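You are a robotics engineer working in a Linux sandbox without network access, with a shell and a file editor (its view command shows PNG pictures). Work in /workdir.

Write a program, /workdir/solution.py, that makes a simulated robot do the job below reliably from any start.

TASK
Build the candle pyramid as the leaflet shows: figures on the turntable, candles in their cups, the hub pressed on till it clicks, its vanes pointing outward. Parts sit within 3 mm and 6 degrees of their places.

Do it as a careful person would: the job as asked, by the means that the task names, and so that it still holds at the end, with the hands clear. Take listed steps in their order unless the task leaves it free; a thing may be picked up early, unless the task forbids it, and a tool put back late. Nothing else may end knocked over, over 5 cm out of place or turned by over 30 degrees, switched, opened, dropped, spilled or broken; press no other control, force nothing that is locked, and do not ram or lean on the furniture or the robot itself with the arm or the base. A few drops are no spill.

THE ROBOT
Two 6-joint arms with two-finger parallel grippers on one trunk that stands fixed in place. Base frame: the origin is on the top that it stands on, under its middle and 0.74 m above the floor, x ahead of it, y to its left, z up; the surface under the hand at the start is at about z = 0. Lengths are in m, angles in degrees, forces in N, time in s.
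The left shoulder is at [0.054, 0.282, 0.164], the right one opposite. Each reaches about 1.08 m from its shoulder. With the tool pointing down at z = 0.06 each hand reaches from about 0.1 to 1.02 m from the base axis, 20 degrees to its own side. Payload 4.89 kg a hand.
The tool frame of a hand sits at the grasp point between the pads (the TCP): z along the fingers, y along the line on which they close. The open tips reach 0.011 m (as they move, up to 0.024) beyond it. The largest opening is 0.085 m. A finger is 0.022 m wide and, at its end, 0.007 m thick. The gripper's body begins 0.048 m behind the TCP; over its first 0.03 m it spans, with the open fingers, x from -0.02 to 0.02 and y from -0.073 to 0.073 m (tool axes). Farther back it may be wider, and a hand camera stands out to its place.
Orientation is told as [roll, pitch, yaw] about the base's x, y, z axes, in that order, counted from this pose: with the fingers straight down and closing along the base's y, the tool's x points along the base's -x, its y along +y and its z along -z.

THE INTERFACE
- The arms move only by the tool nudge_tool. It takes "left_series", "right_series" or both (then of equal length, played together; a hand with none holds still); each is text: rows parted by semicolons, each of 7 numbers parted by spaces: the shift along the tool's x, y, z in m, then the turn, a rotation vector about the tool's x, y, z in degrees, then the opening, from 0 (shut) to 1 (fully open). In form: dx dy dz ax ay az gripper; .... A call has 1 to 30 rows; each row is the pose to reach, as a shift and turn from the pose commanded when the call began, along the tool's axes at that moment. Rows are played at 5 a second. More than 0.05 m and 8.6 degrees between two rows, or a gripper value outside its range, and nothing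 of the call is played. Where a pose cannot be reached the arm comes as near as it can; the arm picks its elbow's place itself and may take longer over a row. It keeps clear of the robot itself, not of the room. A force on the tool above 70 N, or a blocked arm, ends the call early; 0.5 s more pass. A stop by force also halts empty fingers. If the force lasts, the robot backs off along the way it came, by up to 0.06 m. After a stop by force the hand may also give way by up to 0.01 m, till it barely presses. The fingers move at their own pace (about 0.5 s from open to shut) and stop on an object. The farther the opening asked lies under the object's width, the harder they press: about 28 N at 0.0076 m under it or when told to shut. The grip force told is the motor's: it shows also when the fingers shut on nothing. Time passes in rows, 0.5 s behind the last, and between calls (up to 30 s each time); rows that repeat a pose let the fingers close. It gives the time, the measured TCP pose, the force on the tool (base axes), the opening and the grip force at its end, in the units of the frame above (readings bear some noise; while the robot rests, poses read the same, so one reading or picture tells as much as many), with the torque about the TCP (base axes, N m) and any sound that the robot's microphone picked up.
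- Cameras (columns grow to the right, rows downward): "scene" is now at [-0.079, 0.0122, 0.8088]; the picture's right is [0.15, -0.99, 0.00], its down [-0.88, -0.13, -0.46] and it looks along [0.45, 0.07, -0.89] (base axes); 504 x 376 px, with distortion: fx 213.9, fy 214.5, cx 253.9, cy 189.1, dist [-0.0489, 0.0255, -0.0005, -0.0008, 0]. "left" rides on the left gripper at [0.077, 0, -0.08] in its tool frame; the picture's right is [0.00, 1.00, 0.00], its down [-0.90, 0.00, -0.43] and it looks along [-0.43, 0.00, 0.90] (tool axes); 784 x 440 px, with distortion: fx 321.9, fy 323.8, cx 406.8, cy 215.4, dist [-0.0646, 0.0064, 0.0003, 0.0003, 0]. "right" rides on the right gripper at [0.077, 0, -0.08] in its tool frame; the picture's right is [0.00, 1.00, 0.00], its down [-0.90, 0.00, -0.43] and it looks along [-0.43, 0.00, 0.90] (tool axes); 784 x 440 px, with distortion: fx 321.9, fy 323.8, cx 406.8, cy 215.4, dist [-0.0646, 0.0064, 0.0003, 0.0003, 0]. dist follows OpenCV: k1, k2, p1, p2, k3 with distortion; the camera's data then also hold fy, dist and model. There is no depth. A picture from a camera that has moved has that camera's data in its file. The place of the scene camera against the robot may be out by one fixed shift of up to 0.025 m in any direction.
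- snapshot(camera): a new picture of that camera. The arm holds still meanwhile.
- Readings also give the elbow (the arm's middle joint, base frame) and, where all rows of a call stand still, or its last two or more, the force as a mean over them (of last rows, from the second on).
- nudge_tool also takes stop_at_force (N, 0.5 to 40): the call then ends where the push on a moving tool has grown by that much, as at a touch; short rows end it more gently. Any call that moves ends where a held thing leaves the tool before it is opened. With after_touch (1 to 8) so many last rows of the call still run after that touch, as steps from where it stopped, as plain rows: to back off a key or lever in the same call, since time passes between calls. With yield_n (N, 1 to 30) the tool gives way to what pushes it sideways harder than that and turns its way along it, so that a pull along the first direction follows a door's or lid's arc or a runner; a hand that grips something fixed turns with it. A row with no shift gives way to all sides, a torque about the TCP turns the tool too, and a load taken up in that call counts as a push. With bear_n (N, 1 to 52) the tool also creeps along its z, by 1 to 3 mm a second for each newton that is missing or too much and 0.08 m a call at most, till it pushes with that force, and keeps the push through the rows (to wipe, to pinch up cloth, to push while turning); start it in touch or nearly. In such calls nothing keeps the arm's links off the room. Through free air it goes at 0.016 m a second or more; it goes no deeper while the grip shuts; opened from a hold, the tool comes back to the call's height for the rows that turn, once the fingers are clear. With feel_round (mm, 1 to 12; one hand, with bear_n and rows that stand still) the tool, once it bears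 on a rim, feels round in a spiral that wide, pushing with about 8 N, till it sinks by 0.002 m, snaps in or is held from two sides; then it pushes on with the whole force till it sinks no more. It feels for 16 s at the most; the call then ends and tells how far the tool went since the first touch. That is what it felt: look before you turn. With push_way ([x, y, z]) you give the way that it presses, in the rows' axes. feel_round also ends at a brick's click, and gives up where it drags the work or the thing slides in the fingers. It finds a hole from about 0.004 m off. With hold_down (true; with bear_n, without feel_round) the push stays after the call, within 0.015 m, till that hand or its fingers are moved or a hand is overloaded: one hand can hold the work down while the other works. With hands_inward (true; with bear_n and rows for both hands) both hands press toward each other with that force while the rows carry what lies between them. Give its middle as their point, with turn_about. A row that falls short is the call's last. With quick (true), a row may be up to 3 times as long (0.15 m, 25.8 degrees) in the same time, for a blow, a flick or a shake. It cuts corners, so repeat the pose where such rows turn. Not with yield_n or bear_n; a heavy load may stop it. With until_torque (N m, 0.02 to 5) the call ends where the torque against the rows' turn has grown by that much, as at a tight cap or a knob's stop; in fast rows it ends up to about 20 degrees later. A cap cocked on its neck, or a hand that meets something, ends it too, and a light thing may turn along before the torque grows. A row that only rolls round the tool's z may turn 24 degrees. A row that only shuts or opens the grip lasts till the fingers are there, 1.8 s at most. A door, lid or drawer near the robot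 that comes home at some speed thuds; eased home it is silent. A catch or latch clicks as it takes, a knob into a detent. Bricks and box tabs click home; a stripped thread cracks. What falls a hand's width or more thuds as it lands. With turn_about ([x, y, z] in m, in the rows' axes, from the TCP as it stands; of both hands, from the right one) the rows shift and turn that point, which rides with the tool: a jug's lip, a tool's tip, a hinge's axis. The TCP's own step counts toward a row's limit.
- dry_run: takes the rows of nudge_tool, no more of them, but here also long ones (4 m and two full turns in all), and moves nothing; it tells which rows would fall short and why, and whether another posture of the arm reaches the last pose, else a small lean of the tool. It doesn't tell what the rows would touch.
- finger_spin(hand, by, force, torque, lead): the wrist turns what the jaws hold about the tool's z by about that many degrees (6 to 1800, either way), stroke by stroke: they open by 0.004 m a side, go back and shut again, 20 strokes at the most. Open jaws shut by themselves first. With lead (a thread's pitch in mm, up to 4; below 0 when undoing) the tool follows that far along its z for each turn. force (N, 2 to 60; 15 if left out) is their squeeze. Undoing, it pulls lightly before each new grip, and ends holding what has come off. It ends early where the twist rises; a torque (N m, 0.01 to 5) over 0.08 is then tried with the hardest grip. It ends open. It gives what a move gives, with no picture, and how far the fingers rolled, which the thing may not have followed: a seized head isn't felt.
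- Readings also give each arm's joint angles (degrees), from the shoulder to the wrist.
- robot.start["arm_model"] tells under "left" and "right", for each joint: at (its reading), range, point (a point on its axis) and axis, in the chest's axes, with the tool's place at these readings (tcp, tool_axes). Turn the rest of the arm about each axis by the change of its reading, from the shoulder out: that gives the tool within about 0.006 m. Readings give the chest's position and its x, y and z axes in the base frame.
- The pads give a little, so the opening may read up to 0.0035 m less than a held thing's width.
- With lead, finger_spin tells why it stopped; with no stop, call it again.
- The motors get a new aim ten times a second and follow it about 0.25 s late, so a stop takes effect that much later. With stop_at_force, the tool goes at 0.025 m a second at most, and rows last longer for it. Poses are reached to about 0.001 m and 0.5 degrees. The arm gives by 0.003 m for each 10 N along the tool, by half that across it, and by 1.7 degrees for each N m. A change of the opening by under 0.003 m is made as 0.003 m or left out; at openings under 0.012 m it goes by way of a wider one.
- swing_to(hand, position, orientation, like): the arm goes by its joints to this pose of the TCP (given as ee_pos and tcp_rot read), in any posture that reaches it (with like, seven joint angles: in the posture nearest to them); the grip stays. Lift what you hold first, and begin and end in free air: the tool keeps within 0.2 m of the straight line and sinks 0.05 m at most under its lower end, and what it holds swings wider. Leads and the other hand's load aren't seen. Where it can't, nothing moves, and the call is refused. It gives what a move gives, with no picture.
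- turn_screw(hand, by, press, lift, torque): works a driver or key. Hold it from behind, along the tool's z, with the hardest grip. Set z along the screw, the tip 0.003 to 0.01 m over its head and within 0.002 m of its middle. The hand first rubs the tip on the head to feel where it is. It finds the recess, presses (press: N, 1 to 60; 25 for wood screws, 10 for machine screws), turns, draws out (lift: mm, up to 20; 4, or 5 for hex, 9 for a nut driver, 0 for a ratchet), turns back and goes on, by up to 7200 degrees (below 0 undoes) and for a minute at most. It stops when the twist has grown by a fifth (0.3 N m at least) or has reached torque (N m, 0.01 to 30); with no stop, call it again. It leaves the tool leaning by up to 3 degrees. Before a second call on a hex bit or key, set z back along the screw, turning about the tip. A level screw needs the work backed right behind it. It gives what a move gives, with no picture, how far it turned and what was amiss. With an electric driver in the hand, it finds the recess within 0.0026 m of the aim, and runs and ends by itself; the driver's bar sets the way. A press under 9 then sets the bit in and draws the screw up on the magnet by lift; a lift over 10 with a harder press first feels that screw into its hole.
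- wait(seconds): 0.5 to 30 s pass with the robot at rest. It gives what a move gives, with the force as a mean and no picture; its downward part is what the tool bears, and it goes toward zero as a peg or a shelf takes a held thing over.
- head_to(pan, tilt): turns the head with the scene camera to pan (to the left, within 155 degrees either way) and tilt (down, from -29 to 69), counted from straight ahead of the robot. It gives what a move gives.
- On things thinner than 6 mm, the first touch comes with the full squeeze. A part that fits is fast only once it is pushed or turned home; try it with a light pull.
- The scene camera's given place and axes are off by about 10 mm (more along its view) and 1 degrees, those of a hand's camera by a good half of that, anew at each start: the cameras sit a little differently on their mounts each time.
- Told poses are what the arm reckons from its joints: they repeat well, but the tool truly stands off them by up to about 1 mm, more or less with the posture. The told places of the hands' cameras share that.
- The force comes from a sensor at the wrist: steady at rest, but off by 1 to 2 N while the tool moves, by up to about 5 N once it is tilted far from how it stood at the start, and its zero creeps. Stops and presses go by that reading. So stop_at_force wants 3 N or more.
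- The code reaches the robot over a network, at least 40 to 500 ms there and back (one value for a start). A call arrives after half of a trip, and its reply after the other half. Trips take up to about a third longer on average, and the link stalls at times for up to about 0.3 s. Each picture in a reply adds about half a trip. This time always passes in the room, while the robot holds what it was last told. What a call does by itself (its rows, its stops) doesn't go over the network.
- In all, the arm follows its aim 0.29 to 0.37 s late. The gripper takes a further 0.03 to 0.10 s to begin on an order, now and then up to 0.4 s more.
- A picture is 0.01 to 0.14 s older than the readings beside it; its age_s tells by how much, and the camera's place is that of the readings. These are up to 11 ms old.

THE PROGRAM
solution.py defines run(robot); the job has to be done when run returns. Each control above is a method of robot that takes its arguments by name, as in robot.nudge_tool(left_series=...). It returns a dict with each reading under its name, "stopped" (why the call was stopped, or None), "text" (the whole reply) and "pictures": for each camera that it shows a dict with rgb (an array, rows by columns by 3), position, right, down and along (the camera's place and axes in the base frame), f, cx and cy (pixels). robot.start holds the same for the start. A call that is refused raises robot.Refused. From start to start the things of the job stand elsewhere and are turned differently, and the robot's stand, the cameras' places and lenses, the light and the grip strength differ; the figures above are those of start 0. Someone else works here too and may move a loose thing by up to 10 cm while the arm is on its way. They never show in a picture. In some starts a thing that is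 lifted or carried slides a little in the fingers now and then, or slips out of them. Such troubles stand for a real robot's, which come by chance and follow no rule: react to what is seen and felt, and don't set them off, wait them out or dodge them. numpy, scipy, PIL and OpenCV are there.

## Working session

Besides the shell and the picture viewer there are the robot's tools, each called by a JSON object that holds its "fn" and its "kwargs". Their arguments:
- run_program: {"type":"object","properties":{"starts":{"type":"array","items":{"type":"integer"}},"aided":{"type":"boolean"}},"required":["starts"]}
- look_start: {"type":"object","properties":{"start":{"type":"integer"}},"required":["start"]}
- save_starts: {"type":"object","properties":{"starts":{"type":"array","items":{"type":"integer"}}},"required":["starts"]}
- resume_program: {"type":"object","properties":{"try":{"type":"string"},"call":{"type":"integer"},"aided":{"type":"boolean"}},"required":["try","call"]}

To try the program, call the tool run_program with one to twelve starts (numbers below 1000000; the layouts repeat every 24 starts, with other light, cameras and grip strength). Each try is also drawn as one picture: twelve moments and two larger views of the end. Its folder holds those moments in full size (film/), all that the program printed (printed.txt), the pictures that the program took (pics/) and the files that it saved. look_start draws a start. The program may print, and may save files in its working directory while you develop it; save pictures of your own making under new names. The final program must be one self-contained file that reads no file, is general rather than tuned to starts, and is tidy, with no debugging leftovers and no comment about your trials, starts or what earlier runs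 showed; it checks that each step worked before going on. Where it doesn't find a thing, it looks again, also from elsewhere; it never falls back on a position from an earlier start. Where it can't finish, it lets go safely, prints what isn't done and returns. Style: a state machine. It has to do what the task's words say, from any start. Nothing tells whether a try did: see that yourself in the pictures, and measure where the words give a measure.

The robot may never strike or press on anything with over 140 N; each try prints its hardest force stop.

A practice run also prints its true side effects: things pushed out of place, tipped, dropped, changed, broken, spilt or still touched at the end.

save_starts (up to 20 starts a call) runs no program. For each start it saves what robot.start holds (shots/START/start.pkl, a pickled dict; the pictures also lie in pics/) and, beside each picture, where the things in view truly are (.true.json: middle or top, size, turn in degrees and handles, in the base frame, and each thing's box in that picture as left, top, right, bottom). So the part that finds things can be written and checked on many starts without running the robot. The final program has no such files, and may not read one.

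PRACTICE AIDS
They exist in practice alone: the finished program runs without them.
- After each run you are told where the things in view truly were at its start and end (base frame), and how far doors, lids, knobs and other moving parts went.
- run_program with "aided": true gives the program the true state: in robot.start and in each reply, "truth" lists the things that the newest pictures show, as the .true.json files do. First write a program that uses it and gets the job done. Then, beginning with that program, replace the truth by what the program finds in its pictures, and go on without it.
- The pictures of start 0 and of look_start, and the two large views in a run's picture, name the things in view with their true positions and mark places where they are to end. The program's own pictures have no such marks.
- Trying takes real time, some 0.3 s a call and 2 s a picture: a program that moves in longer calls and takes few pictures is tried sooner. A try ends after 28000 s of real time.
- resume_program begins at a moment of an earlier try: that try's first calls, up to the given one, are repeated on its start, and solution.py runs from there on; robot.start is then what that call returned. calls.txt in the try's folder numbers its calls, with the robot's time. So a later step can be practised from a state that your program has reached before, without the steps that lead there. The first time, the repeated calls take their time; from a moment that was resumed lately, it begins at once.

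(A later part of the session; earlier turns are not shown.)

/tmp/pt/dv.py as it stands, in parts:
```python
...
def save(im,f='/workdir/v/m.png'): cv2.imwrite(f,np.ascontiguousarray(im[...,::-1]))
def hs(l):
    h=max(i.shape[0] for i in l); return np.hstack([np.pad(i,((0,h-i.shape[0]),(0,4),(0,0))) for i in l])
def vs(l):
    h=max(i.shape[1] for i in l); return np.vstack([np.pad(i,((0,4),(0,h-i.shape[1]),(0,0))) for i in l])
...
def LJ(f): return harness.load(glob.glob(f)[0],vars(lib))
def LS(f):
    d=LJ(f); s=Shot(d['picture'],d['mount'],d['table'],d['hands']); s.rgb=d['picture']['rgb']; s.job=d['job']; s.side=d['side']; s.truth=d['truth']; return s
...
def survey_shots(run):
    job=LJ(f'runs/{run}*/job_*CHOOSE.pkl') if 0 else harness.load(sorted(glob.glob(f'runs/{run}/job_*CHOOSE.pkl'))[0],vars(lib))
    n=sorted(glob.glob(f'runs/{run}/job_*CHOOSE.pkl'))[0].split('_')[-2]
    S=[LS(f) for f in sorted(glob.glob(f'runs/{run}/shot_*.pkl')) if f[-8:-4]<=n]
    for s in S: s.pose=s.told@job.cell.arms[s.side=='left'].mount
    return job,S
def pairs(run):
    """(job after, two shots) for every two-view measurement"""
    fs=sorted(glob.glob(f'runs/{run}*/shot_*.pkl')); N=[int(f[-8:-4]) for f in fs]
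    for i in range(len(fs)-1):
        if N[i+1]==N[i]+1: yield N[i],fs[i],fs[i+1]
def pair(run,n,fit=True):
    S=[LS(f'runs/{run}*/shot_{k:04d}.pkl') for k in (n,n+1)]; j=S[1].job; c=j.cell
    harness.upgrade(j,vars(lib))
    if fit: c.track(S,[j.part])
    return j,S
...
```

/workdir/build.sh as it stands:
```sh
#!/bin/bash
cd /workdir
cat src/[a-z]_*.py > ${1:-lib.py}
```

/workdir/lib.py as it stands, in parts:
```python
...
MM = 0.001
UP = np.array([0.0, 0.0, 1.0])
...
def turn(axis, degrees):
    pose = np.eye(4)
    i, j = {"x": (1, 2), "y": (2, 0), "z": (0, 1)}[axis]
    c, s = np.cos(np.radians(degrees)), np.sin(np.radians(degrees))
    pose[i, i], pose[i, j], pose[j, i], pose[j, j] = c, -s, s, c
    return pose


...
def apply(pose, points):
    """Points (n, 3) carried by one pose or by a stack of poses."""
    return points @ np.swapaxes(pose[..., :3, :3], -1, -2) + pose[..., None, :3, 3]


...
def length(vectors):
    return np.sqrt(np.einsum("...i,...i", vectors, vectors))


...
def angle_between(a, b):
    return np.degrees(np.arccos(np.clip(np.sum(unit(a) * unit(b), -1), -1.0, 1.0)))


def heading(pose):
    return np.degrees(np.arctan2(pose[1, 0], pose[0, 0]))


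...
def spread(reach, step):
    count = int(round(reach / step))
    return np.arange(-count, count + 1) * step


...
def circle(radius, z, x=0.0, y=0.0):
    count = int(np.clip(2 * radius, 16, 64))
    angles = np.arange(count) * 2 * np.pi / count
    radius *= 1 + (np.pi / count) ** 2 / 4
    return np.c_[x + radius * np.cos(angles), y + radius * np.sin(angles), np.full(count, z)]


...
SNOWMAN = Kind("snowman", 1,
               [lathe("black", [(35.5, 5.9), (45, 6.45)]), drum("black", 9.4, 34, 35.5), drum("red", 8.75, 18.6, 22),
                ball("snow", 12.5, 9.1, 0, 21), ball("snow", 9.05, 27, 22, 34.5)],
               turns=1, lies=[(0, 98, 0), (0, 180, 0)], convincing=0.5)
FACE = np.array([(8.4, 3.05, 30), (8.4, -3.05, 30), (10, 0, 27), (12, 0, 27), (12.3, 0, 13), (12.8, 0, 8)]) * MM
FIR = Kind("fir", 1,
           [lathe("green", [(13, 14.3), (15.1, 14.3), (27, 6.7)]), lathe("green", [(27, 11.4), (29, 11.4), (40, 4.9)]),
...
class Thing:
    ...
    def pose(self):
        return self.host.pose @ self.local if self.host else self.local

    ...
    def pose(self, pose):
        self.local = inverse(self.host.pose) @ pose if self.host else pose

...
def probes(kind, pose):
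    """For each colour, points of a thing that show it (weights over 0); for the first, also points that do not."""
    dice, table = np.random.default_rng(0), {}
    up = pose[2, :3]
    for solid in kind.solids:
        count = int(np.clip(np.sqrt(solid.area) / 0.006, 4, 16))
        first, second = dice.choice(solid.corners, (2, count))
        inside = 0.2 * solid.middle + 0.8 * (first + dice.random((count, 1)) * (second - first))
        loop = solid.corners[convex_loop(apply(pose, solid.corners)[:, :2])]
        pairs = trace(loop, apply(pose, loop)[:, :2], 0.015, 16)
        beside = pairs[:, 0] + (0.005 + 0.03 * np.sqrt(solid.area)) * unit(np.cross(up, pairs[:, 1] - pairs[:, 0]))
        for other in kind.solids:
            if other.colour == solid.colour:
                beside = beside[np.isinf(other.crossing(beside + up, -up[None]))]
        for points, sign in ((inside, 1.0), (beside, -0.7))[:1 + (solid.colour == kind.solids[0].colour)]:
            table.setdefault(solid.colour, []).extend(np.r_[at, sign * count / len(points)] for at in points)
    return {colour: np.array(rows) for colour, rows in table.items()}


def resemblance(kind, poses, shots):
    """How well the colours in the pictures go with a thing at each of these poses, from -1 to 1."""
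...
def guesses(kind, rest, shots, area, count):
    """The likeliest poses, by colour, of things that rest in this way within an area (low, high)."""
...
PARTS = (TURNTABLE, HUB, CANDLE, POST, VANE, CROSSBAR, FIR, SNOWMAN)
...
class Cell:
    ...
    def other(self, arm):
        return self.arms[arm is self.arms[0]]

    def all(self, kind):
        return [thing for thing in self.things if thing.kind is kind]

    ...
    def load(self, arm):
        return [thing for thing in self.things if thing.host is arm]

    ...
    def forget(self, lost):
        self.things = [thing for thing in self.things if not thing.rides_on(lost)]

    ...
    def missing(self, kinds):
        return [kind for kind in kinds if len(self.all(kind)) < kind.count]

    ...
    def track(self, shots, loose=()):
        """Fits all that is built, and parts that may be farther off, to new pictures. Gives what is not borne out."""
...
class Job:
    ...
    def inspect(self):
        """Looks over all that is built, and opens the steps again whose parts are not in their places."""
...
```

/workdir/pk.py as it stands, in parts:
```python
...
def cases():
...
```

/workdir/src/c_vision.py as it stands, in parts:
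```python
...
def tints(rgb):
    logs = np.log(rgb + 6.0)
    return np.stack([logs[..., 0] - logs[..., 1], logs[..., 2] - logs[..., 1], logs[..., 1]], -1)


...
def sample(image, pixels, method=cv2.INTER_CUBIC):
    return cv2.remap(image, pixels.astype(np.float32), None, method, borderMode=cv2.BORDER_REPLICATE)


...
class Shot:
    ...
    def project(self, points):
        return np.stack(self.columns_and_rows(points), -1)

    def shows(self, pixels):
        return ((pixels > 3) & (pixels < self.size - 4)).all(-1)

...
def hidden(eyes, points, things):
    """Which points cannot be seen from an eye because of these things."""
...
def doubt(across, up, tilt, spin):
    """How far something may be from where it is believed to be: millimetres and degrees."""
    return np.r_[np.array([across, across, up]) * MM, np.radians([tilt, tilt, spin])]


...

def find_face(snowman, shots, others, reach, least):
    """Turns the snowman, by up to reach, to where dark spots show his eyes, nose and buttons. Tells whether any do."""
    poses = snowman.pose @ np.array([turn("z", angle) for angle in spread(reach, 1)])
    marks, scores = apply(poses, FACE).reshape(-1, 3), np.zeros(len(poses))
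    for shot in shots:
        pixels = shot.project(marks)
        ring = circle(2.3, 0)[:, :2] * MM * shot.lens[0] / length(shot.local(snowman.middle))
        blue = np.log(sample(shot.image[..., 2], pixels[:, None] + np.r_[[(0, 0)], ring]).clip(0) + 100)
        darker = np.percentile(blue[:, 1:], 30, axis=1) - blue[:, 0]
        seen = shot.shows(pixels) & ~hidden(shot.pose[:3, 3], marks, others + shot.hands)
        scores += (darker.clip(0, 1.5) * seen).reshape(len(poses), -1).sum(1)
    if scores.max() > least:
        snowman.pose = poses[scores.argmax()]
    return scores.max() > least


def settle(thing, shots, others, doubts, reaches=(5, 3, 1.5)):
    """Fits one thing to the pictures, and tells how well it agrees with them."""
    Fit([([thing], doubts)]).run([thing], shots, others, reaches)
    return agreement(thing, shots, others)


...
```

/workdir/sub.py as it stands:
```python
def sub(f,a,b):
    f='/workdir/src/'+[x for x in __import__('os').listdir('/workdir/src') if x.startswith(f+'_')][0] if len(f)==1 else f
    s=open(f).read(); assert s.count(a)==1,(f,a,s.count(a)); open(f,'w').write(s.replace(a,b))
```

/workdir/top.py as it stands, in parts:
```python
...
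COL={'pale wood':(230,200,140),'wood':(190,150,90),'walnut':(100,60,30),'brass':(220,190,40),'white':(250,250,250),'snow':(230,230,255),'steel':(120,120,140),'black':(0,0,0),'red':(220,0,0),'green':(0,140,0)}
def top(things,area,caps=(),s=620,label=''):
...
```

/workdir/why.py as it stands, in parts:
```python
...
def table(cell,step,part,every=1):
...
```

```bash
cd /workdir; export OMP_NUM_THREADS=1; cat > sk.py <<'E'
from dv import *
NAMES={'snowman':'snowman','fir':'turned fir','post':'turned post','candle':'small candle','vane':'fan vane','hub':'fan hub','crossbar':'crossbar','turntable':'turntable'}
def seeks(pat='0[23]*'):
    for f in sorted(glob.glob(f'runs/{pat}/job_*_SEEK.pkl')):
        d=f.rsplit('/',1)[0]; n=int(f.split('_')[-2])
        nxt=min([int(g.split('/')[-1].split('_')[1]) for g in glob.glob(d+'/job_*.pkl') if int(g.split('/')[-1].split('_')[1])>n]+[9999])
        yield f,[g for g in sorted(glob.glob(d+'/shot_*.pkl')) if n<int(g[-8:-4])<=nxt]
def truth_of(c,kind,F):
    out=[]
    for g in F:
        for t in LJ(g)['truth'] or []:
            if t['name']==NAMES[kind.name] and not any(length(k.middle-t['centre'])<.012 for k in c.all(kind)) and not any(length(np.array(o['centre'])-t['centre'])<.005 for o in out): out.append(t)
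    return out
if __name__=='__main__':
    D=[]
    for f,F in seeks():
        try: j=LJ(f)
        except Exception as e: continue
        c=j.cell
        for k in c.missing(PARTS):
            T=truth_of(c,k,F)
            print(len(D),f[5:-9],len(F),k.name,'last',j.last_seen.round(2),[(t['centre'],t['tilt']) for t in T]); D.append((f,F,k.name,T))
    pickle.dump(D,open('v/seeks.pkl','wb'))
E
python3 sk.py
```

```text
0 025_start48/job_0138 2 fir last [0.18 0.5  0.03] [([0.247, 0.428, 0.028], 0)]
1 025_start53/job_0373 19 turntable last [ 0.45 -0.51  0.01] [([0.243, -0.026, 0.109], 40)]
2 025_start53/job_0373 19 fir last [ 0.45 -0.51  0.01] [([0.204, -0.056, 0.086], 45)]
3 025_start53/job_0373 19 snowman last [ 0.45 -0.51  0.01] [([0.264, -0.051, 0.058], 40)]
4 025_start54/job_0342 19 turntable last [ 0.41 -0.49  0.01] [([0.317, -0.07, 0.134], 0)]
5 025_start54/job_0342 19 post last [ 0.41 -0.49  0.01] [([0.37, 0.07, 0.034], 92)]
6 025_start54/job_0342 19 fir last [ 0.41 -0.49  0.01] [([0.284, -0.072, 0.089], 0)]
7 025_start54/job_0342 19 snowman last [ 0.41 -0.49  0.01] [([0.35, -0.068, 0.084], 0)]
8 025_start68/job_0147 2 fir last [0.21 0.42 0.03] [([0.207, 0.421, 0.028], 0)]
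9 025_start68/job_0178 2 fir last [0.21 0.42 0.03] [([0.252, 0.397, 0.028], 0)]
10 025_start68/job_0215 2 fir last [0.25 0.4  0.03] [([0.252, 0.399, 0.028], 0)]
11 025_start68/job_0250 2 fir last [0.25 0.4  0.03] [([0.249, 0.403, 0.028], 0)]
12 025_start68/job_0285 2 fir last [0.25 0.4  0.03] [([0.249, 0.405, 0.028], 0)]
13 025_start68/job_0320 2 fir last [0.25 0.41 0.03] [([0.244, 0.407, 0.028], 0)]
14 028_start72/job_0500 2 vane last [ 0.26 -0.17  0.02] [([0.26, -0.162, 0.017], 40)]
15 028_start72/job_0531 2 vane last [ 0.26 -0.16  0.02] [([0.26, -0.162, 0.017], 40)]
16 028_start72/job_0562 2 vane last [ 0.26 -0.16  0.02] [([0.26, -0.162, 0.017], 40)]
17 028_start72/job_0593 2 vane last [ 0.26 -0.16  0.02] [([0.26, -0.162, 0.017], 40)]
18 028_start72/job_0685 2 vane last [ 0.52 -0.15  0.02] [([0.522, -0.151, 0.017], 37)]
19 028_start72/job_0716 2 vane last [ 0.52 -0.15  0.02] [([0.522, -0.151, 0.017], 37)]
20 028_start72/job_0753 2 vane last [ 0.52 -0.15  0.02] [([0.522, -0.151, 0.017], 37)]
21 028_start72/job_0787 2 vane last [ 0.52 -0.15  0.02] [([0.522, -0.151, 0.017], 37)]
22 028_start72/job_0818 2 vane last [ 0.52 -0.15  0.02] [([0.522, -0.151, 0.017], 37)]
23 028_start72/job_0849 2 vane last [ 0.52 -0.15  0.02] [([0.522, -0.151, 0.017], 37)]
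24 028_start72/job_0883 2 vane last [ 0.52 -0.15  0.02] [([0.522, -0.151, 0.017], 37)]
25 028_start73/job_0108 2 snowman last [0.37 0.42 0.02] [([0.449, 0.476, 0.023], 0)]
26 028_start74/job_0121 2 snowman last [0.23 0.35 0.02] [([0.157, 0.312, 0.023], 0)]
27 028_start74/job_0639 12 vane last [ 0.46 -0.27  0.02] []
28 028_start74/job_0710 4 vane last [ 0.46 -0.26  0.02] []
29 028_start74/job_0748 5 vane last [ 0.46 -0.26  0.02] []
30 028_start74/job_0789 3 vane last [ 0.46 -0.26  0.02] []
31 028_start74/job_0824 12 vane last [ 0.46 -0.26  0.02] []
32 028_start74/job_0895 12 vane last [ 0.46 -0.26  0.02] []
33 028_start74/job_0966 3 vane last [ 0.46 -0.26  0.02] []
34 028_start75/job_0490 2 vane last [ 0.26 -0.31  0.02] [([0.261, -0.305, 0.017], 40)]
35 028_start75/job_0521 2 vane last [ 0.26 -0.3   0.02] [([0.261, -0.305, 0.017], 40)]
36 028_start75/job_0552 2 vane last [ 0.26 -0.3   0.02] [([0.261, -0.305, 0.017], 40)]
37 028_start75/job_0613 2 vane last [ 0.28 -0.25  0.02] [([0.286, -0.244, 0.017], 41)]
38 028_start76/job_0138 2 fir last [0.19 0.07 0.03] [([0.125, 0.044, 0.028], 0)]
39 028_start76/job_0616 19 vane last [ 0.16 -0.3   0.02] [([0.156, -0.3, 0.017], 46)]
40 028_start76/job_0718 5 vane last [ 0.42 -0.38  0.02] [([0.156, -0.3, 0.017], 46)]
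41 028_start76/job_0765 2 vane last [ 0.16 -0.3   0.02] [([0.156, -0.3, 0.017], 46)]
42 028_start76/job_0799 2 vane last [ 0.15 -0.3   0.02] [([0.156, -0.3, 0.017], 46)]
43 028_start76/job_0833 19 vane last [ 0.15 -0.3   0.02] [([0.156, -0.3, 0.017], 46)]
44 028_start76/job_0935 2 vane last [ 0.42 -0.25  0.02] [([0.156, -0.3, 0.017], 46), ([0.424, -0.302, 0.017], 46)]
45 028_start76/job_0976 2 vane last [ 0.16 -0.3   0.02] [([0.156, -0.3, 0.017], 46), ([0.424, -0.302, 0.017], 46)]
46 028_start76/job_1010 19 vane last [ 0.15 -0.3   0.02] [([0.156, -0.3, 0.017], 46), ([0.424, -0.302, 0.017], 46)]
47 028_start76/job_1104 2 vane last [ 0.42 -0.31  0.02] [([0.156, -0.3, 0.017], 46), ([0.424, -0.302, 0.017], 46)]
48 028_start76/job_1138 2 vane last [ 0.16 -0.3   0.02] [([0.156, -0.3, 0.017], 46), ([0.424, -0.302, 0.017], 46)]
49 028_start76/job_1172 19 vane last [ 0.15 -0.3   0.02] [([0.156, -0.3, 0.017], 46), ([0.424, -0.302, 0.017], 46)]
50 028_start76/job_1269 19 vane last [0.2  0.11 0.02] [([0.156, -0.3, 0.017], 46), ([0.424, -0.302, 0.017], 46)]
51 028_start76/job_1366 19 vane last [ 0.42 -0.3   0.02] [([0.156, -0.3, 0.017], 46), ([0.424, -0.302, 0.017], 46)]
52 028_start78/job_0082 2 turntable last [0.22 0.26 0.23] [([0.259, 0.258, 0.093], 23)]
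53 028_start78/job_0173 2 fir last [0.21 0.39 0.03] [([0.19, 0.292, 0.028], 0)]
54 028_start78/job_0212 2 fir last [0.27 0.25 0.23] [([0.323, 0.194, 0.011], 102)]
55 028_start81/job_0189 2 post last [0.27 0.4  0.09] [([0.398, 0.3, 0.093], 0)]
56 028_start81/job_0287 2 crossbar last [ 0.34 -0.53  0.01] [([0.318, -0.467, 0.006], 0)]
57 028_start81/job_0508 2 candle last [ 0.36 -0.13  0.03] [([0.362, -0.135, 0.052], 0)]
58 028_start81/job_0676 2 vane last [ 0.51 -0.25  0.02] [([0.51, -0.252, 0.017], 37)]
59 028_start81/job_0710 2 vane last [ 0.51 -0.25  0.02] [([0.51, -0.252, 0.017], 37)]
60 028_start81/job_0744 2 vane last [ 0.51 -0.25  0.02] [([0.51, -0.252, 0.017], 37)]
61 028_start81/job_0778 2 vane last [ 0.51 -0.25  0.02] [([0.51, -0.252, 0.017], 37)]
62 028_start81/job_0839 2 vane last [ 0.51 -0.25  0.02] [([0.51, -0.252, 0.017], 37)]
63 028_start81/job_0873 2 vane last [ 0.51 -0.25  0.02] [([0.51, -0.252, 0.017], 37)]
64 028_start81/job_0907 2 vane last [ 0.51 -0.25  0.02] [([0.51, -0.252, 0.017], 37)]
65 028_start81/job_0941 2 vane last [ 0.51 -0.25  0.02] [([0.51, -0.252, 0.017], 37)]
66 028_start81/job_0975 2 vane last [ 0.51 -0.25  0.02] [([0.51, -0.252, 0.017], 37)]
67 028_start81/job_1009 2 vane last [ 0.51 -0.25  0.02] [([0.51, -0.252, 0.017], 37)]
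68 028_start81/job_1043 2 vane last [ 0.51 -0.25  0.02] [([0.51, -0.252, 0.017], 37)]
69 028_start82/job_0886 19 vane last [ 0.24 -0.39  0.02] [([0.24, -0.384, 0.017], 37)]
70 029_start83/job_0235 5 crossbar last [ 0.34 -0.38  0.01] [([0.402, -0.386, 0.006], 0)]
71 029_start84/job_0431 5 hub last [ 0.1  -0.27  0.01] []
72 029_start84/job_0466 5 hub last [ 0.12 -0.19  0.02] []
73 029_start84/job_0505 5 hub last [ 0.12 -0.19  0.02] []
74 029_start84/job_0543 5 hub last [ 0.12 -0.19  0.02] []
75 029_start84/job_0580 5 hub last [ 0.12 -0.19  0.02] []
76 029_start84/job_0618 5 hub last [ 0.12 -0.19  0.02] []
77 029_start84/job_0656 5 hub last [ 0.12 -0.19  0.02] []
78 029_start84/job_0693 5 hub last [ 0.12 -0.19  0.02] []
79 029_start84/job_0738 5 hub last [ 0.12 -0.19  0.02] []
80 029_start84/job_0775 5 hub last [ 0.12 -0.19  0.02] []
81 029_start84/job_0815 5 hub last [ 0.12 -0.19  0.02] []
82 029_start87/job_0138 5 fir last [0.45 0.13 0.03] [([0.447, 0.13, 0.028], 0)]
83 029_start87/job_0179 5 fir last [0.45 0.13 0.03] [([0.453, 0.101, 0.028], 0)]
84 029_start88/job_0120 7 snowman last [0.25 0.08 0.08] [([0.201, 0.101, 0.023], 0)]
85 029_start90/job_0107 5 snowman last [0.2  0.37 0.02] [([0.225, 0.286, 0.023], 0)]
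86 029_start90/job_0554 5 vane last [ 0.39 -0.11  0.22] []
87 029_start90/job_0659 5 vane last [ 0.44 -0.16  0.01] []
88 029_start90/job_0737 5 vane last [ 0.44 -0.16  0.01] []
89 029_start93/job_0138 5 fir last [0.25 0.32 0.03] [([0.191, 0.299, 0.028], 0)]
90 030_start100/job_0422 5 hub last [ 0.2  -0.49  0.01] []
91 030_start100/job_0459 9 hub last [ 0.58 -0.43  0.03] []
92 030_start100/job_0523 5 hub last [ 0.52 -0.24  0.18] []
93 030_start100/job_0559 5 hub last [ 0.58 -0.43  0.03] []
94 030_start100/job_0635 5 vane last [ 0.58 -0.43  0.02] [([0.575, -0.439, 0.006], 34)]
95 030_start101/job_0426 5 hub last [ 0.34 -0.36  0.14] []
96 030_start101/job_0607 5 vane last [ 0.28 -0.28  0.02] [([0.291, -0.282, 0.017], 35), ([0.28, -0.296, 0.02], 18)]
97 030_start101/job_0661 5 vane last [ 0.19 -0.13  0.31] [([0.131, -0.126, 0.024], 90), ([0.285, -0.297, 0.018], 38)]
98 030_start101/job_0750 5 vane last [ 0.37 -0.07  0.22] [([0.131, -0.126, 0.024], 90), ([0.422, -0.13, 0.009], 130)]
99 030_start101/job_0793 37 vane last [ 0.29 -0.35  0.02] [([0.131, -0.126, 0.024], 90)]
100 030_start101/job_0964 17 vane last [ 0.29 -0.35  0.02] [([0.131, -0.126, 0.024], 90)]
101 030_start102/job_0283 5 candle last [ 0.36 -0.02  0.44] [([0.33, -0.023, 0.05], 89)]
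102 030_start103/job_0375 5 candle last [0.43 0.2  0.11] [([0.438, 0.162, 0.018], 114)]
103 030_start103/job_0409 5 candle last [ 0.58 -0.43  0.01] [([0.586, -0.43, 0.007], 90)]
104 030_start103/job_0499 5 hub last [ 0.24 -0.09  0.17] []
105 030_start103/job_0564 5 hub last [ 0.58 -0.43  0.02] []
106 030_start103/job_0700 5 vane last [ 0.5  -0.05  0.15] [([0.475, 0.006, 0.01], 138)]
107 030_start94/job_0145 5 fir last [0.33 0.13 0.09] [([0.365, 0.115, 0.011], 102)]
108 030_start95/job_0254 5 crossbar last [ 0.41 -0.16  0.15] [([0.394, -0.136, 0.026], 15)]
109 030_start95/job_0475 19 hub last [0.25 0.01 0.25] []
110 030_start96/job_0492 5 vane last [ 0.26 -0.09  0.28] [([0.287, -0.103, 0.011], 166)]
111 030_start96/job_0575 5 vane last [ 0.26 -0.19  0.13] [([0.292, -0.117, 0.011], 64), ([0.297, -0.092, 0.01], 145)]
112 030_start96/job_0616 5 vane last [ 0.26 -0.16  0.02] [([0.258, -0.163, 0.017], 40), ([0.297, -0.092, 0.01], 145)]
113 030_start96/job_0700 5 vane last [ 0.43 -0.07  0.17] [([0.309, -0.105, 0.009], 25), ([0.299, -0.09, 0.01], 135), ([0.428, -0.067, 0.022], 75)]
114 030_start97/job_0151 5 fir last [0.46 0.11 0.24] [([0.459, 0.144, 0.011], 102)]
115 030_start98/job_0312 5 candle last [0.44 0.09 0.13] [([0.444, 0.092, 0.036], 0)]
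116 030_start98/job_0588 5 vane last [ 0.47 -0.05  0.28] [([0.484, -0.081, 0.006], 34)]
117 030_start98/job_0674 5 vane last [ 0.37 -0.06  0.31] [([0.295, -0.086, 0.009], 130)]
118 030_start99/job_0119 19 snowman last [0.29 0.19 0.24] [([0.26, 0.115, 0.011], 96)]
119 032_start119/job_0135 19 snowman last [0.25 0.45 0.02] [([0.198, 0.446, 0.023], 0)]
```

```bash
cd /workdir; export OMP_NUM_THREADS=1; cat > t3.py <<'E'
from dv import *
import inspect
src=inspect.getsource(lib.probes)
def variant(k):
    s=src
    if k>=1: s=s.replace('(solid.colour == kind.solids[0].colour)','(solid.colour in (kind.solids[0].colour, "snow"))')
    if k>=2: s=s.replace('if other.colour == solid.colour:','if other.colour == solid.colour or kind is SNOWMAN:')
    exec(s,vars(lib))
D=pickle.load(open('v/seeks.pkl','rb'))
C=[]
for i in (25,26,84,85,118,119):
    f,F,k,T=D[i]; C.append((i,LJ(f).cell,[LS(g) for g in F[:3 if len(F)>5 else 2]],np.array(T[0]['centre']),T[0]['tilt']))
for s in range(113,121):
    j,S=survey_shots(f'032_start{s}'); c=j.cell; sm=c.all(SNOWMAN)[0]; c.forget(sm); C.append((s,c,S,sm.middle,0))
for i,c,S,at,tilt in C:
    out=[]
    for k in range(3):
        variant(k); rest=SNOWMAN.lies[0] if tilt else SNOWMAN.stands[0]
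        G=list(guesses(SNOWMAN,rest,S,c.area,12)); R=[resemblance(SNOWMAN,g.pose[None],S)[0] for g in G]; ok=[length(g.middle-at)<.012 for g in G]
        out.append(f"rank {ok.index(True) if any(ok) else '-'} true {R[ok.index(True)] if any(ok) else 0:.2f} false {max([r for r,o in zip(R,ok) if not o]+[0]):.2f}")
    print(i,' | '.join(out),flush=True)
E
python3 t3.py
```

```text
25 rank 4 true 0.29 false 0.34 | rank 0 true 0.27 false 0.24 | rank 0 true 0.25 false 0.26
26 rank 4 true 0.29 false 0.28 | rank 0 true 0.28 false 0.22 | rank 0 true 0.26 false 0.24
84 rank 6 true 0.31 false 0.31 | rank 1 true 0.30 false 0.29 | rank 1 true 0.28 false 0.29
85 rank 1 true 0.28 false 0.31 | rank 1 true 0.27 false 0.29 | rank 2 true 0.26 false 0.32
118 rank - true 0.00 false 0.47 | rank 9 true 0.28 false 0.35 | rank 6 true 0.31 false 0.34
119 rank 10 true 0.23 false 0.32 | rank 2 true 0.25 false 0.23 | rank 9 true 0.23 false 0.28
113 rank 2 true 0.34 false 0.35 | rank 0 true 0.30 false 0.26 | rank 0 true 0.29 false 0.24
114 rank 0 true 0.36 false 0.33 | rank 0 true 0.30 false 0.22 | rank 0 true 0.30 false 0.25
115 rank 0 true 0.36 false 0.32 | rank 0 true 0.34 false 0.23 | rank 0 true 0.32 false 0.26
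116 rank 4 true 0.33 false 0.40 | rank 0 true 0.29 false 0.17 | rank 0 true 0.26 false 0.19
117 rank 1 true 0.34 false 0.38 | rank 1 true 0.30 false 0.29 | rank 2 true 0.27 false 0.29
118 rank 1 true 0.34 false 0.37 | rank 0 true 0.30 false 0.25 | rank 0 true 0.30 false 0.28
119 rank 0 true 0.33 false 0.30 | rank 0 true 0.29 false 0.18 | rank 0 true 0.28 false 0.19
120 rank 6 true 0.28 false 0.33 | rank 0 true 0.27 false 0.19 | rank 0 true 0.25 false 0.21
```

```bash
cd /workdir; export OMP_NUM_THREADS=1; python3 - <<'E'
from sub import sub
sub('t3.py',"""    if k>=1: s=s.replace('(solid.colour == kind.solids[0].colour)','(solid.colour in (kind.solids[0].colour, "snow"))')
    if k>=2: s=s.replace('if other.colour == solid.colour:','if other.colour == solid.colour or kind is SNOWMAN:')
""","""    if k>=0: s=s.replace('    return {colour','''        if solid.colour == "snow":
            table.setdefault("table", []).extend(np.r_[at, %f*count / len(beside)] for at in beside)
    return {colour'''%(1,2,3)[k])
""")
E
python3 t3.py
```

```text
25 rank 0 true 0.39 false 0.29 | rank 0 true 0.45 false 0.33 | rank 0 true 0.49 false 0.36
26 rank 0 true 0.36 false 0.28 | rank 0 true 0.41 false 0.33 | rank 0 true 0.45 false 0.38
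84 rank 0 true 0.38 false 0.25 | rank 0 true 0.43 false 0.23 | rank 0 true 0.46 false 0.33
85 rank 0 true 0.35 false 0.27 | rank 0 true 0.39 false 0.29 | rank 0 true 0.42 false 0.35
118 rank 0 true 0.38 false 0.35 | rank 0 true 0.47 false 0.39 | rank 0 true 0.50 false 0.45
119 rank 0 true 0.29 false 0.20 | rank 0 true 0.33 false 0.24 | rank 0 true 0.35 false 0.33
113 rank 0 true 0.33 false 0.32 | rank 2 true 0.33 false 0.40 | rank 6 true 0.33 false 0.44
114 rank 1 true 0.34 false 0.40 | rank 4 true 0.34 false 0.50 | rank 8 true 0.35 false 0.54
115 rank 0 true 0.36 false 0.33 | rank 1 true 0.37 false 0.38 | rank 2 true 0.38 false 0.42
116 rank 0 true 0.36 false 0.28 | rank 0 true 0.41 false 0.30 | rank 0 true 0.41 false 0.34
117 rank 2 true 0.38 false 0.47 | rank 3 true 0.40 false 0.57 | rank 4 true 0.41 false 0.60
118 rank 0 true 0.34 false 0.22 | rank 0 true 0.32 false 0.29 | rank 3 true 0.32 false 0.34
119 rank 0 true 0.33 false 0.15 | rank 0 true 0.34 false 0.24 | rank 0 true 0.36 false 0.34
120 rank 0 true 0.30 false 0.28 | rank 0 true 0.33 false 0.30 | rank 1 true 0.35 false 0.36
```

```bash
cd /workdir; export OMP_NUM_THREADS=1; python3 - <<'E'
from sub import sub
sub('t3.py',"""%(1,2,3)[k])
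""","""%(0.5,1,1.5)[k]).replace('(solid.colour == kind.solids[0].colour)','(solid.colour in (kind.solids[0].colour, "snow"))')
""")
E
python3 t3.py
```

```text
25 rank 0 true 0.31 false 0.25 | rank 0 true 0.37 false 0.28 | rank 0 true 0.40 false 0.30
26 rank 0 true 0.32 false 0.23 | rank 0 true 0.35 false 0.28 | rank 0 true 0.38 false 0.31
84 rank 0 true 0.33 false 0.20 | rank 0 true 0.36 false 0.21 | rank 0 true 0.38 false 0.20
85 rank 0 true 0.31 false 0.22 | rank 0 true 0.33 false 0.19 | rank 0 true 0.36 false 0.25
118 rank 0 true 0.31 false 0.30 | rank 0 true 0.33 false 0.33 | rank 0 true 0.42 false 0.37
119 rank 0 true 0.27 false 0.19 | rank 0 true 0.29 false 0.19 | rank 0 true 0.30 false 0.24
113 rank 0 true 0.31 false 0.26 | rank 0 true 0.31 false 0.30 | rank 2 true 0.30 false 0.37
114 rank 1 true 0.31 false 0.33 | rank 2 true 0.31 false 0.39 | rank 3 true 0.32 false 0.44
115 rank 0 true 0.34 false 0.28 | rank 0 true 0.35 false 0.32 | rank 1 true 0.36 false 0.35
116 rank 0 true 0.31 false 0.20 | rank 0 true 0.33 false 0.22 | rank 0 true 0.34 false 0.24
117 rank 2 true 0.32 false 0.39 | rank 3 true 0.34 false 0.45 | rank 3 true 0.34 false 0.50
118 rank 0 true 0.30 false 0.22 | rank 0 true 0.29 false 0.23 | rank 0 true 0.29 false 0.25
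119 rank 0 true 0.30 false 0.00 | rank 0 true 0.31 false 0.14 | rank 0 true 0.32 false 0.21
120 rank 0 true 0.28 false 0.19 | rank 0 true 0.29 false 0.20 | rank 0 true 0.31 false 0.24
```

```bash
cd /workdir; export OMP_NUM_THREADS=1; python3 - <<'E'
from sub import sub
sub('c','''        for points, sign in ((inside, 1.0), (beside, -0.7))[:1 + (solid.colour == kind.solids[0].colour)]:
            table.setdefault(solid.colour, []).extend(np.r_[at, sign * count / len(points)] for at in points)
''','''        around = {kind.solids[0].colour: [(solid.colour, beside, -0.7)], "snow": [("table", beside, 1.0)]}
        for colour, points, sign in [(solid.colour, inside, 1.0)] + around.get(solid.colour, []):
            table.setdefault(colour, []).extend(np.r_[at, sign * count / len(points)] for at in points)
''')
sub('c','''"""For each colour, points of a thing that show it (weights over 0); for the first, also points that do not."""''','''"""For each colour, points in and beside a thing that show it (weights over 0) or that do not."""''')
E
./build.sh; python3 pk.py | cut -c1-230; cat why.py; cat top.py
```

```text
94 0161 fir [337.9 122.9 17.3] yaw -156.5 tilt 101.8 0/12 r g0 t51 -71pads0/floor | l g0 t51 -71pads0/floor | r g0 t51 -71pads0/floor | r g0 t57 -78pads0/floor
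97 0167 fir [449.4 119.3 17.0] yaw -156.9 tilt 101.8 0/0 
102 0300 candle [361.8 -3.9 48.7] yaw 130.7 tilt 88.7 0/1192 r g1 t8 0pads0/post | r g1 t68 0pads0/post | r g1 t68 0pads0/post | r g1 t68 0pads0/base
96 0510 vane [334.1 -111.3 23.9] yaw 173.1 tilt 167.8 0/0 
96 0593 vane [274.5 -68.2 6.3] yaw -86.5 tilt 62.4 0/0 
96 0634 vane [210.1 -143.8 23.0] yaw -31.7 tilt 38.8 75/136 r g1 t15 38 | r g1 t15 38 | r g1 t16 33 | r g1 t16 33
96 0718 vane [270.0 -70.7 4.7] yaw -47.9 tilt 23.0 0/120 r g1 t64 0pads0/vane | r g1 t57 0pads0/vane | r g1 t50 0pads0/vane | r g1 t50 0pads0/vane
98 0606 vane [456.1 -38.4 2.2] yaw -64.5 tilt 34.6 0/128 r g1 t63 0links0/leaflet | r g1 t56 0links0/leaflet | r g1 t49 0links0/leaflet | r g1 t49 0links0/leaflet
98 0692 vane [292.1 -35.0 19.7] yaw -72.7 tilt 130.8 0/0 
101 0625 vane [240.4 -288.2 23.0] yaw -2.0 tilt 34.2 38/136 r g1 t15 43 | r g1 t15 43 | r g1 t17 36 | r g1 t17 36
101 0679 vane [235.2 -302.1 25.2] yaw -3.4 tilt 36.8 29/136 r g1 t18 44 | r g1 t15 41 | r g1 t23 35 | r g1 t29 29
101 0770 vane [407.1 -179.4 18.8] yaw 86.1 tilt 129.0 0/0 
103 0391 candle [427.0 193.9 33.2] yaw 83.4 tilt 113.9 151/696 l g1 t10 45 | l g1 t13 44 | l g1 t11 43 | l g1 t11 40
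103 0427 candle [586.5 -392.8 7.4] yaw -178.9 tilt 89.8 88/304 r g1 t10 15 | r g1 t61 15 | r g0 t53 15 | r g0 t46 15
103 0518 hub [131.3 -316.5 26.1] yaw -152.2 tilt 88.8 13/372 r g0 t62 22 | r g0 t55 20 | r g0 t54 19 | r g0 t61 19
103 0583 hub [582.2 -422.6 27.9] yaw 6.2 tilt 93.4 100/360 r g0 t49 60 | r g0 t42 60 | r g0 t4 60 | r g0 t4 60
103 0720 vane [425.9 -6.3 21.9] yaw 25.7 tilt 138.1 0/4 r g0 t61 -77pads0/floor | l g0 t61 -77pads0/floor | l g0 t61 -77pads0/floor | r g0 t61 -99reach5
from dv import *
LN=[f'{l}-{w}' for l in ('shoulder','upper','elbow','fore','wr1','wr2') for w in ('things','wall')]+[f'{h}~{l}' for l in ('foot','shoulder','upper','elbow') for h in ('hand','wrist')]+['wrist-floor']
def why(cell,arm,room,poses,width,extra=()):
    poses=np.array(poses); ang,ok=room.linkage.joints(poses)
    if not ok.all():
        bad=((ang<room.linkage.limits[:,0])|(ang>room.linkage.limits[:,1])).any(0); return -1,'reach'+''.join(map(str,np.where(bad)[0]))
    G=(room.link_gaps(poses)+room.allowance).min(1); R=[(G.min(),LN[G.argmin()])]
    for (kind,local,w),n in zip([(k,np.eye(4),w) for k,w in zip(hand_kinds(round(width/MM)),(6,2,2))]+list(extra),('pads','links','palm','load')):
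        for i,p in enumerate(poses):
            g=room.gap(kind,p@local); R.append((w*g,n,i,kind,p@local))
    r=min(R,key=lambda r:r[0])
    if len(r)>2 and r[0]<AMPLE:
        kind,p=r[3:]; C=apply(p,kind.corners); o=[(room.heights(C).min(),'floor'),(room.wall_gaps(C).min(),'wall')]
        for t in cell.things+[Thing(PROP,l.pose) for l in cell.all(LEAFLET)]:
            if t.host is arm or t is getattr(room,'without',None): continue
            o.append((min(s.distance(apply(inverse(p)@t.pose,t.kind.skin)).min() for s in kind.solids),t.kind.name))
        m=min(o); nm=m[1] if m[0]<r[0]/{'pads':6,'load':1}.get(r[1],2)+1e-4 else 'robot'
        return r[0],f'{r[1]}{r[2]}/{nm[:7]}'
    return r[:2]
f=lambda a:f'{a[0]*1e3:.0f}' if a[0]>=TIGHT else f'{max(a[0]*1e3,-99):.0f}{a[1]}'
def table(cell,step,part,every=1):
    print('  ',part.kind.name,pp(part.pose),np.round(Rotation.from_matrix(part.pose[:3,:3]).as_euler('xyz',degrees=True)),'seat',pp(step.seat(cell)))
    for arm in cell.arms:
        room=cell.room(arm,without=part); room.without=part; o=[]
        for cost,grip,tool in holds(part.kind)[::every]:
            best=None
            tools=grip_spins(part.kind)@tool
            for each in tools[is_steep(part.pose@tools)]:
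                g=Grasp(arm,each,grip,cost)
                if not g.suit_ground(room,part): a=(-2,'ground')
                else:
                    p=part.pose@g.pick
                    a=max(why(cell,arm,room,shifted(p,way,0,.03,STANDOFF)+raised(p,LIFT),g.width+PICK_SPARES[1]) for way in (-p[:3,2],UP))
                best=max(best or a,a)
            if best is None: continue
            b=max(why(cell,arm,room,step.working_poses(s@tool),grip.width*MM+RELEASE_SPARE) for s in step.seats(cell))
            t=turn('x',-grip.roll)@tool
            if min(best[0],b[0])>-0.012 or (best[0]>0 and b[0]>-.5): o.append(f"g{GRIPS[part.kind].index(grip)}{'b'*int(t[1,1]<0)} {np.degrees(np.arctan2(-t[0,2]*t[1,1],-t[2,2])):.0f}: {f(best)} > {f(b)}")
        print('    ',arm.side[0],' | '.join(o))
from dv import *
import harness
K=harness.kinds(vars(lib))
COL={'pale wood':(230,200,140),'wood':(190,150,90),'walnut':(100,60,30),'brass':(220,190,40),'white':(250,250,250),'snow':(230,230,255),'steel':(120,120,140),'black':(0,0,0),'red':(220,0,0),'green':(0,140,0)}
def top(things,area,caps=(),s=620,label=''):
    im=np.full((int(.95*s),int(1.4*s),3),200,np.uint8)
    f=lambda p:np.int32(np.c_[(0.7-p[:,1])*s,(0.8-p[:,0])*s])
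    cv2.rectangle(im,*map(tuple,f(area).tolist()),(170,200,160),-1)
    for x in np.arange(-.1,.8,.1): cv2.line(im,*map(tuple,f(np.array([[x,-1],[x,1]])).tolist()),(150,170,150))
    for x in np.arange(-.7,.8,.1): cv2.line(im,*map(tuple,f(np.array([[-1,x],[1,x]])).tolist()),(150,170,150))
    S=sorted([(apply(t.pose,so.corners),so.colour) for t in things for so in t.kind.solids],key=lambda a:a[0][:,2].max())
    for P,c in S:
        h=cv2.convexHull(f(P)); cv2.fillPoly(im,[h],COL[c]); cv2.polylines(im,[h],True,(60,60,60))
    for y in (.282,-.282): cv2.circle(im,tuple(f(np.array([[.054,y]]))[0].tolist()),2,(0,0,255),-1)
    for a,b,r in caps:
        P=np.concatenate([circle(r*1e3,0)*1e-3+e for e in (a,b)]); cv2.polylines(im,[cv2.convexHull(f(P))],True,(0,60,200))
    cv2.putText(im,label,(5,20),0,.7,(0,0,0),2)
    return im
if __name__=='__main__':
    I=[]
    for L in sys.argv[1:]:
        W,A=pickle.load(open(f'v/world{L}.pkl','rb')); st=pickle.load(open(f'shots/{L}/start.pkl','rb'))
        caps=[]
        for side in ('left','right'):
            l=Linkage(st['arm_model'][side],np.array(st['chest position'])); caps+=[(a[0],b[0],r) for a,b,r in l.capsules(l.joints(tool_pose(np.array([.45,-.35,.58])*l.mirror)[None])[0])[:2]]
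        I.append(top([Thing(K[n],p) for n,p in W],A,caps,s=450,label=L))
    save(vs([hs(I[i:i+3]) for i in range(0,len(I),3)]))
```

```bash
cd /workdir; export OMP_NUM_THREADS=1; cat >> top.py <<'E'
def local(things,part,extra=(),s=1500,r=.125,label=''):
    im=np.full((int(2*r*s),int(2*r*s),3),(170,200,160),np.uint8); m=part.middle
    f=lambda p:np.int32(np.c_[(m[1]+r-p[:,1])*s,(m[0]+r-p[:,0])*s])
    S=sorted([(apply(t.pose,so.corners),so.colour) for t in things for so in t.kind.solids if t is not part],key=lambda a:a[0][:,2].max())
    for P,c in S:
        h=cv2.convexHull(f(P))
        if P[:,2].min()<.1 and P[:,2].max()<.25: cv2.fillPoly(im,[h],COL[c])
        cv2.polylines(im,[h],True,(60,60,60))
    for so in part.kind.solids: h=cv2.convexHull(f(apply(part.pose,so.corners))); cv2.fillPoly(im,[h],(255,0,255)); cv2.polylines(im,[h],True,(60,60,60))
    for t in extra:
        for so in t.kind.solids: cv2.polylines(im,[cv2.convexHull(f(apply(t.pose,so.corners)))],True,(0,0,255))
    cv2.putText(im,label,(5,20),0,.6,(0,0,0),2); return im
E
cat > t.py <<'E'
from dv import *
import pk,top
I=[]
for s,f,j,p in pk.cases():
    if f[-17:-13] in ('0161','0167','0300','0510','0593','0718','0606','0692','0770','0720'): I.append(top.local(j.cell.things,p,s=1200,label=f'{s} {f[-17:-13]}'))
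save(vs([hs(I[:5]),hs(I[5:])]))
E
python3 t.py
```

```text
(no output)
```

View /workdir/v/m.png

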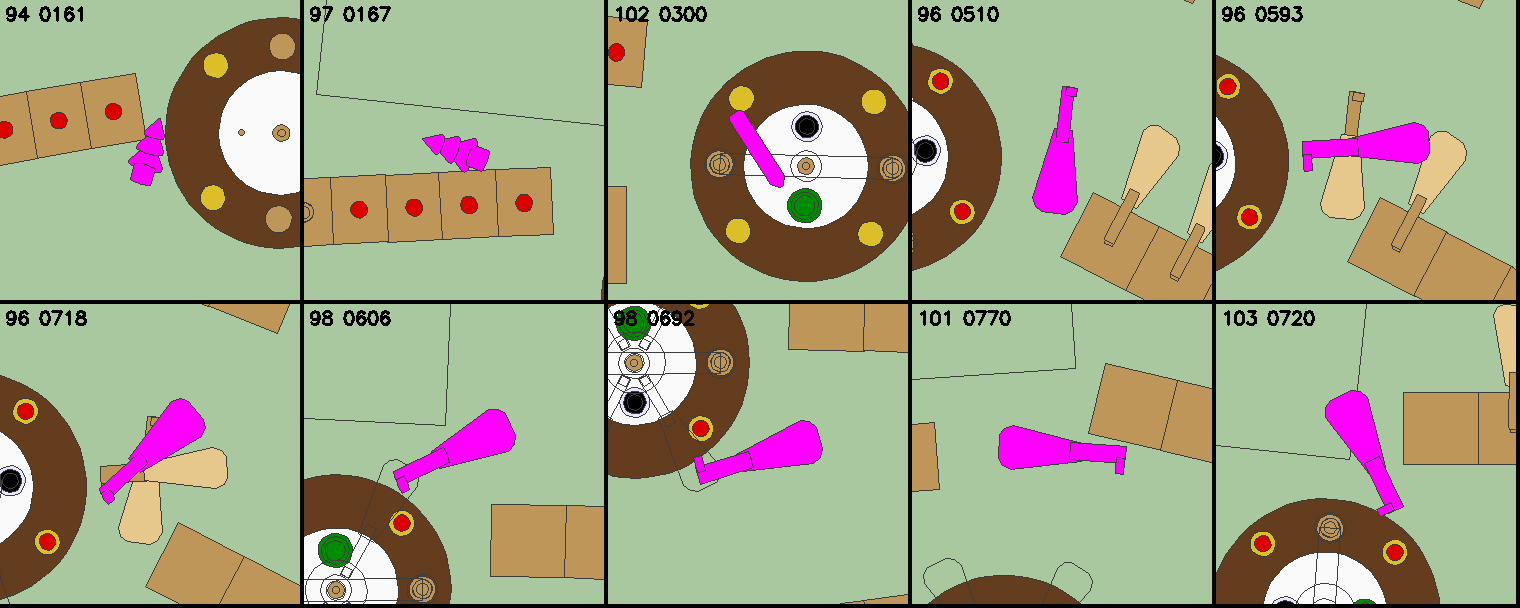

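```bash
cd /workdir; export OMP_NUM_THREADS=1; python3 - <<'E'
from sub import sub
sub('b','''FACE = np.array([(8.4, 3.05, 30), (8.4, -3.05, 30), (10, 0, 27), (12, 0, 27), (12.3, 0, 13), (12.8, 0, 8)]) * MM
''','''NOSE = np.linspace((9.5, 0, 27), (12.5, 0, 27), 4) * MM
''')
s=open('src/c_vision.py').read()
a=s.index('def find_face'); b=s.index('def settle')
s=s[:a]+'''def find_face(snowman, shots, others, reach):
    """Turns the snowman, by up to reach, to where an orange spot shows his nose. Tells whether one does."""
    poses = snowman.pose @ np.array([turn("z", angle) for angle in spread(reach, 1)])
    marks, scores = apply(poses, NOSE).reshape(-1, 3), np.zeros(len(poses))
    for shot in shots:
        pixels = shot.project(marks)
        ring = circle(2.5, 0)[:, :2] * MM * shot.lens[0] / length(shot.local(snowman.middle))
        colours = tints(sample(shot.image, pixels[:, None] + np.r_[[(0, 0)], ring]).clip(0) / 16)
        orange = np.minimum(colours[..., 0], -colours[..., 1]).clip(0)
        seen = shot.shows(pixels) & ~hidden(shot.pose[:3, 3], marks, others + shot.hands)
        scores += ((orange[:, 0] - np.median(orange[:, 1:], 1)) * seen).reshape(len(poses), -1).mean(1)
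    lib_scores.append(scores)
    if scores.max() > 0.15:
        snowman.pose = poses[scores.argmax()]
    return scores.max() > 0.15


lib_scores=[]
'''+s[b:]
open('src/c_vision.py','w').write(s)
E
./build.sh; cat > t4.py <<'E'
from dv import *
w=lambda a:(a+180)%360-180
for s in range(113,121):
    fs=sorted(glob.glob(f'runs/032_start{s}/job_*_STUDY.pkl')); lo=int(fs[1].split('_')[-2]); hi=int(sorted(glob.glob(f'runs/032_start{s}/job_*_APPROACH.pkl'))[1].split('_')[-2])
    S=[LS(f) for f in sorted(glob.glob(f'runs/032_start{s}/shot_*.pkl')) if lo<int(f[-8:-4])<=hi]
    j=LJ(f'runs/032_start{s}/job_{hi:04d}_APPROACH.pkl'); sm=j.cell.all(SNOWMAN)[0]
    tr=[t for x in S for t in x.truth or [] if 'snow' in str(t)][0]
    pose=sm.pose@turn('z',tr['yaw']-90-heading(sm.pose)); o=[]
    for X in [[x] for x in S]+[S]:
        sm.pose=pose; settle(sm,X,j.cell.things,doubt(1,.3,1,.01)); find_face(sm,X,j.cell.things,180); sc=lib_scores[-1]
        o.append(f"el{90-angle_between(X[0].pose[:3,3]-sm.middle,UP):.0f} {w(heading(sm.pose)-heading(pose)):.0f} {sc[170:190].max():.2f}/{max(sc[:150].max(),sc[210:].max()):.2f}")
    print(s,' | '.join(o))
    o=[]
    for n,a,b in pairs(f'032_start{s}'):
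        if n<hi: continue
        j,X=pair(f'032_start{s}',n,False)
        if j.part.kind is not SNOWMAN or j.state.name not in('LINE_UP','INSERT','CHECK'): continue
        j.cell.track(X,[j.part]); sm=j.part
        tr=[t for x in X for t in x.truth or [] if 'snow' in str(t)][0]
        sm.pose=pose=sm.pose@turn('z',tr['yaw']-90-heading(sm.pose)); find_face(sm,X,j.cell.things,180); sc=lib_scores[-1]
        o.append(f"{j.state.name[:3]} {w(heading(sm.pose)-heading(pose)):.0f} {sc[170:190].max():.2f}/{max(sc[:150].max(),sc[210:].max()):.2f}")
    print('      ',' | '.join(o))
E
python3 t4.py
```

```text
113 el59 -0 0.09/0.10 | el44 124 0.00/0.20 | el44 -1 0.65/0.18 | el59 -2 0.68/0.22
       LIN -4 0.81/0.02 | LIN -3 0.75/0.12 | INS -1 0.77/0.07 | CHE -1 1.03/0.22
114 el88 1 0.35/0.01 | el46 169 0.00/0.15 | el46 0 0.17/0.13 | el46 155 0.07/0.18 | el88 -0 0.56/0.41
       LIN 1 0.59/0.17 | LIN 1 0.68/0.15 | INS 4 0.60/0.12 | CHE -2 0.50/0.07
115 el45 -0 0.00/0.11 | el75 0 0.39/0.07 | el60 4 0.75/0.08 | el60 -6 0.73/0.08 | el45 2 1.89/0.16
       LIN 0 0.74/0.11 | LIN 1 0.77/0.04 | INS 0 0.77/0.05 | CHE 0 0.77/0.12
116 el44 -0 0.25/0.24 | el29 1 0.54/0.08 | el45 0 0.78/0.24
       LIN 0 0.89/0.08 | LIN 0 0.85/0.07 | INS -1 0.75/0.05 | CHE 0 0.57/0.28
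117 el76 -1 0.51/0.03 | el46 0 0.00/0.10 | el46 2 0.59/0.12 | el47 -0 0.46/0.14 | el76 0 1.56/0.17
       LIN 0 0.59/0.03 | LIN 1 0.49/0.02 | INS 1 0.50/0.03 | CHE 1 0.53/0.05
118 el44 0 0.10/0.12 | el59 -1 0.40/0.22 | el44 -175 0.00/0.16 | el44 -175 0.00/0.17 | el44 -2 0.46/0.33
       LIN 34 0.10/0.16 | LIN 28 0.15/0.18 | INS 30 0.10/0.17 | CHE 170 0.03/0.26
119 el75 -0 0.02/0.12 | el44 160 0.05/0.25 | el30 -2 0.56/0.05 | el75 -4 0.60/0.27
       
120 el42 107 0.00/0.26 | el42 0 0.48/0.26 | el42 -124 0.00/0.23 | el42 0 0.50/0.26
       LIN -5 0.76/0.14 | LIN -6 0.75/0.24 | INS -4 0.77/0.12 | CHE -1 1.00/0.09
```

```bash
cd /workdir; export OMP_NUM_THREADS=1; python3 - <<'E'
from sub import sub
sub('c','''        colours = tints(sample(shot.image, pixels[:, None] + np.r_[[(0, 0)], ring]).clip(0) / 16)
        orange = np.minimum(colours[..., 0], -colours[..., 1]).clip(0)
''','''        red, blue, _ = tints(sample(shot.image, pixels[:, None] + np.r_[[(0, 0)], ring]).clip(0) / 16).T
        orange = np.minimum(red, -blue - 0.25 * red).clip(0)
''')
sub('c','((orange[:, 0] - np.median(orange[:, 1:], 1)) * seen)','((orange[0] - np.median(orange[1:], 0)) * seen)')
E
./build.sh; python3 t4.py
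```

```text
113 el59 -0 0.09/0.07 | el44 0 0.00/0.11 | el44 -1 0.65/0.10 | el59 -2 0.68/0.12
       LIN -4 0.81/0.02 | LIN -3 0.75/0.13 | INS -1 0.77/0.07 | CHE -2 1.02/0.22
114 el88 1 0.35/0.01 | el46 -0 0.00/0.10 | el46 0 0.16/0.09 | el46 0 0.07/0.14 | el88 1 0.56/0.28
       LIN 1 0.45/0.17 | LIN 3 0.53/0.15 | INS 4 0.52/0.13 | CHE -1 0.40/0.11
115 el45 -0 0.00/0.06 | el75 0 0.39/0.05 | el60 3 0.78/0.05 | el60 2 0.81/0.05 | el45 1 1.98/0.10
       LIN 0 0.74/0.11 | LIN 1 0.77/0.04 | INS 0 0.77/0.04 | CHE 0 0.86/0.11
116 el44 -0 0.25/0.15 | el29 1 0.54/0.07 | el45 0 0.78/0.14
       LIN 0 0.81/0.08 | LIN 1 0.70/0.04 | INS -2 0.63/0.05 | CHE 0 0.70/0.17
117 el76 -1 0.47/0.01 | el46 0 0.00/0.04 | el46 1 0.55/0.08 | el47 -0 0.46/0.06 | el76 0 1.50/0.14
       LIN 0 0.60/0.02 | LIN 2 0.43/0.02 | INS 2 0.44/0.03 | CHE 1 0.51/0.04
118 el44 0 0.10/0.10 | el59 -1 0.40/0.14 | el44 0 0.00/0.11 | el44 0 0.00/0.11 | el44 -2 0.46/0.21
       LIN 34 0.10/0.16 | LIN 28 0.15/0.17 | INS 30 0.10/0.17 | CHE 170 0.03/0.29
119 el75 -0 0.02/0.10 | el44 92 0.05/0.21 | el30 -2 0.56/0.05 | el75 -4 0.60/0.21
       
120 el42 107 0.00/0.17 | el42 0 0.48/0.14 | el42 -0 0.00/0.14 | el42 0 0.50/0.19
       LIN -5 0.91/0.08 | LIN -8 0.79/0.24 | INS -2 0.78/0.13 | CHE -1 0.99/0.06
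```

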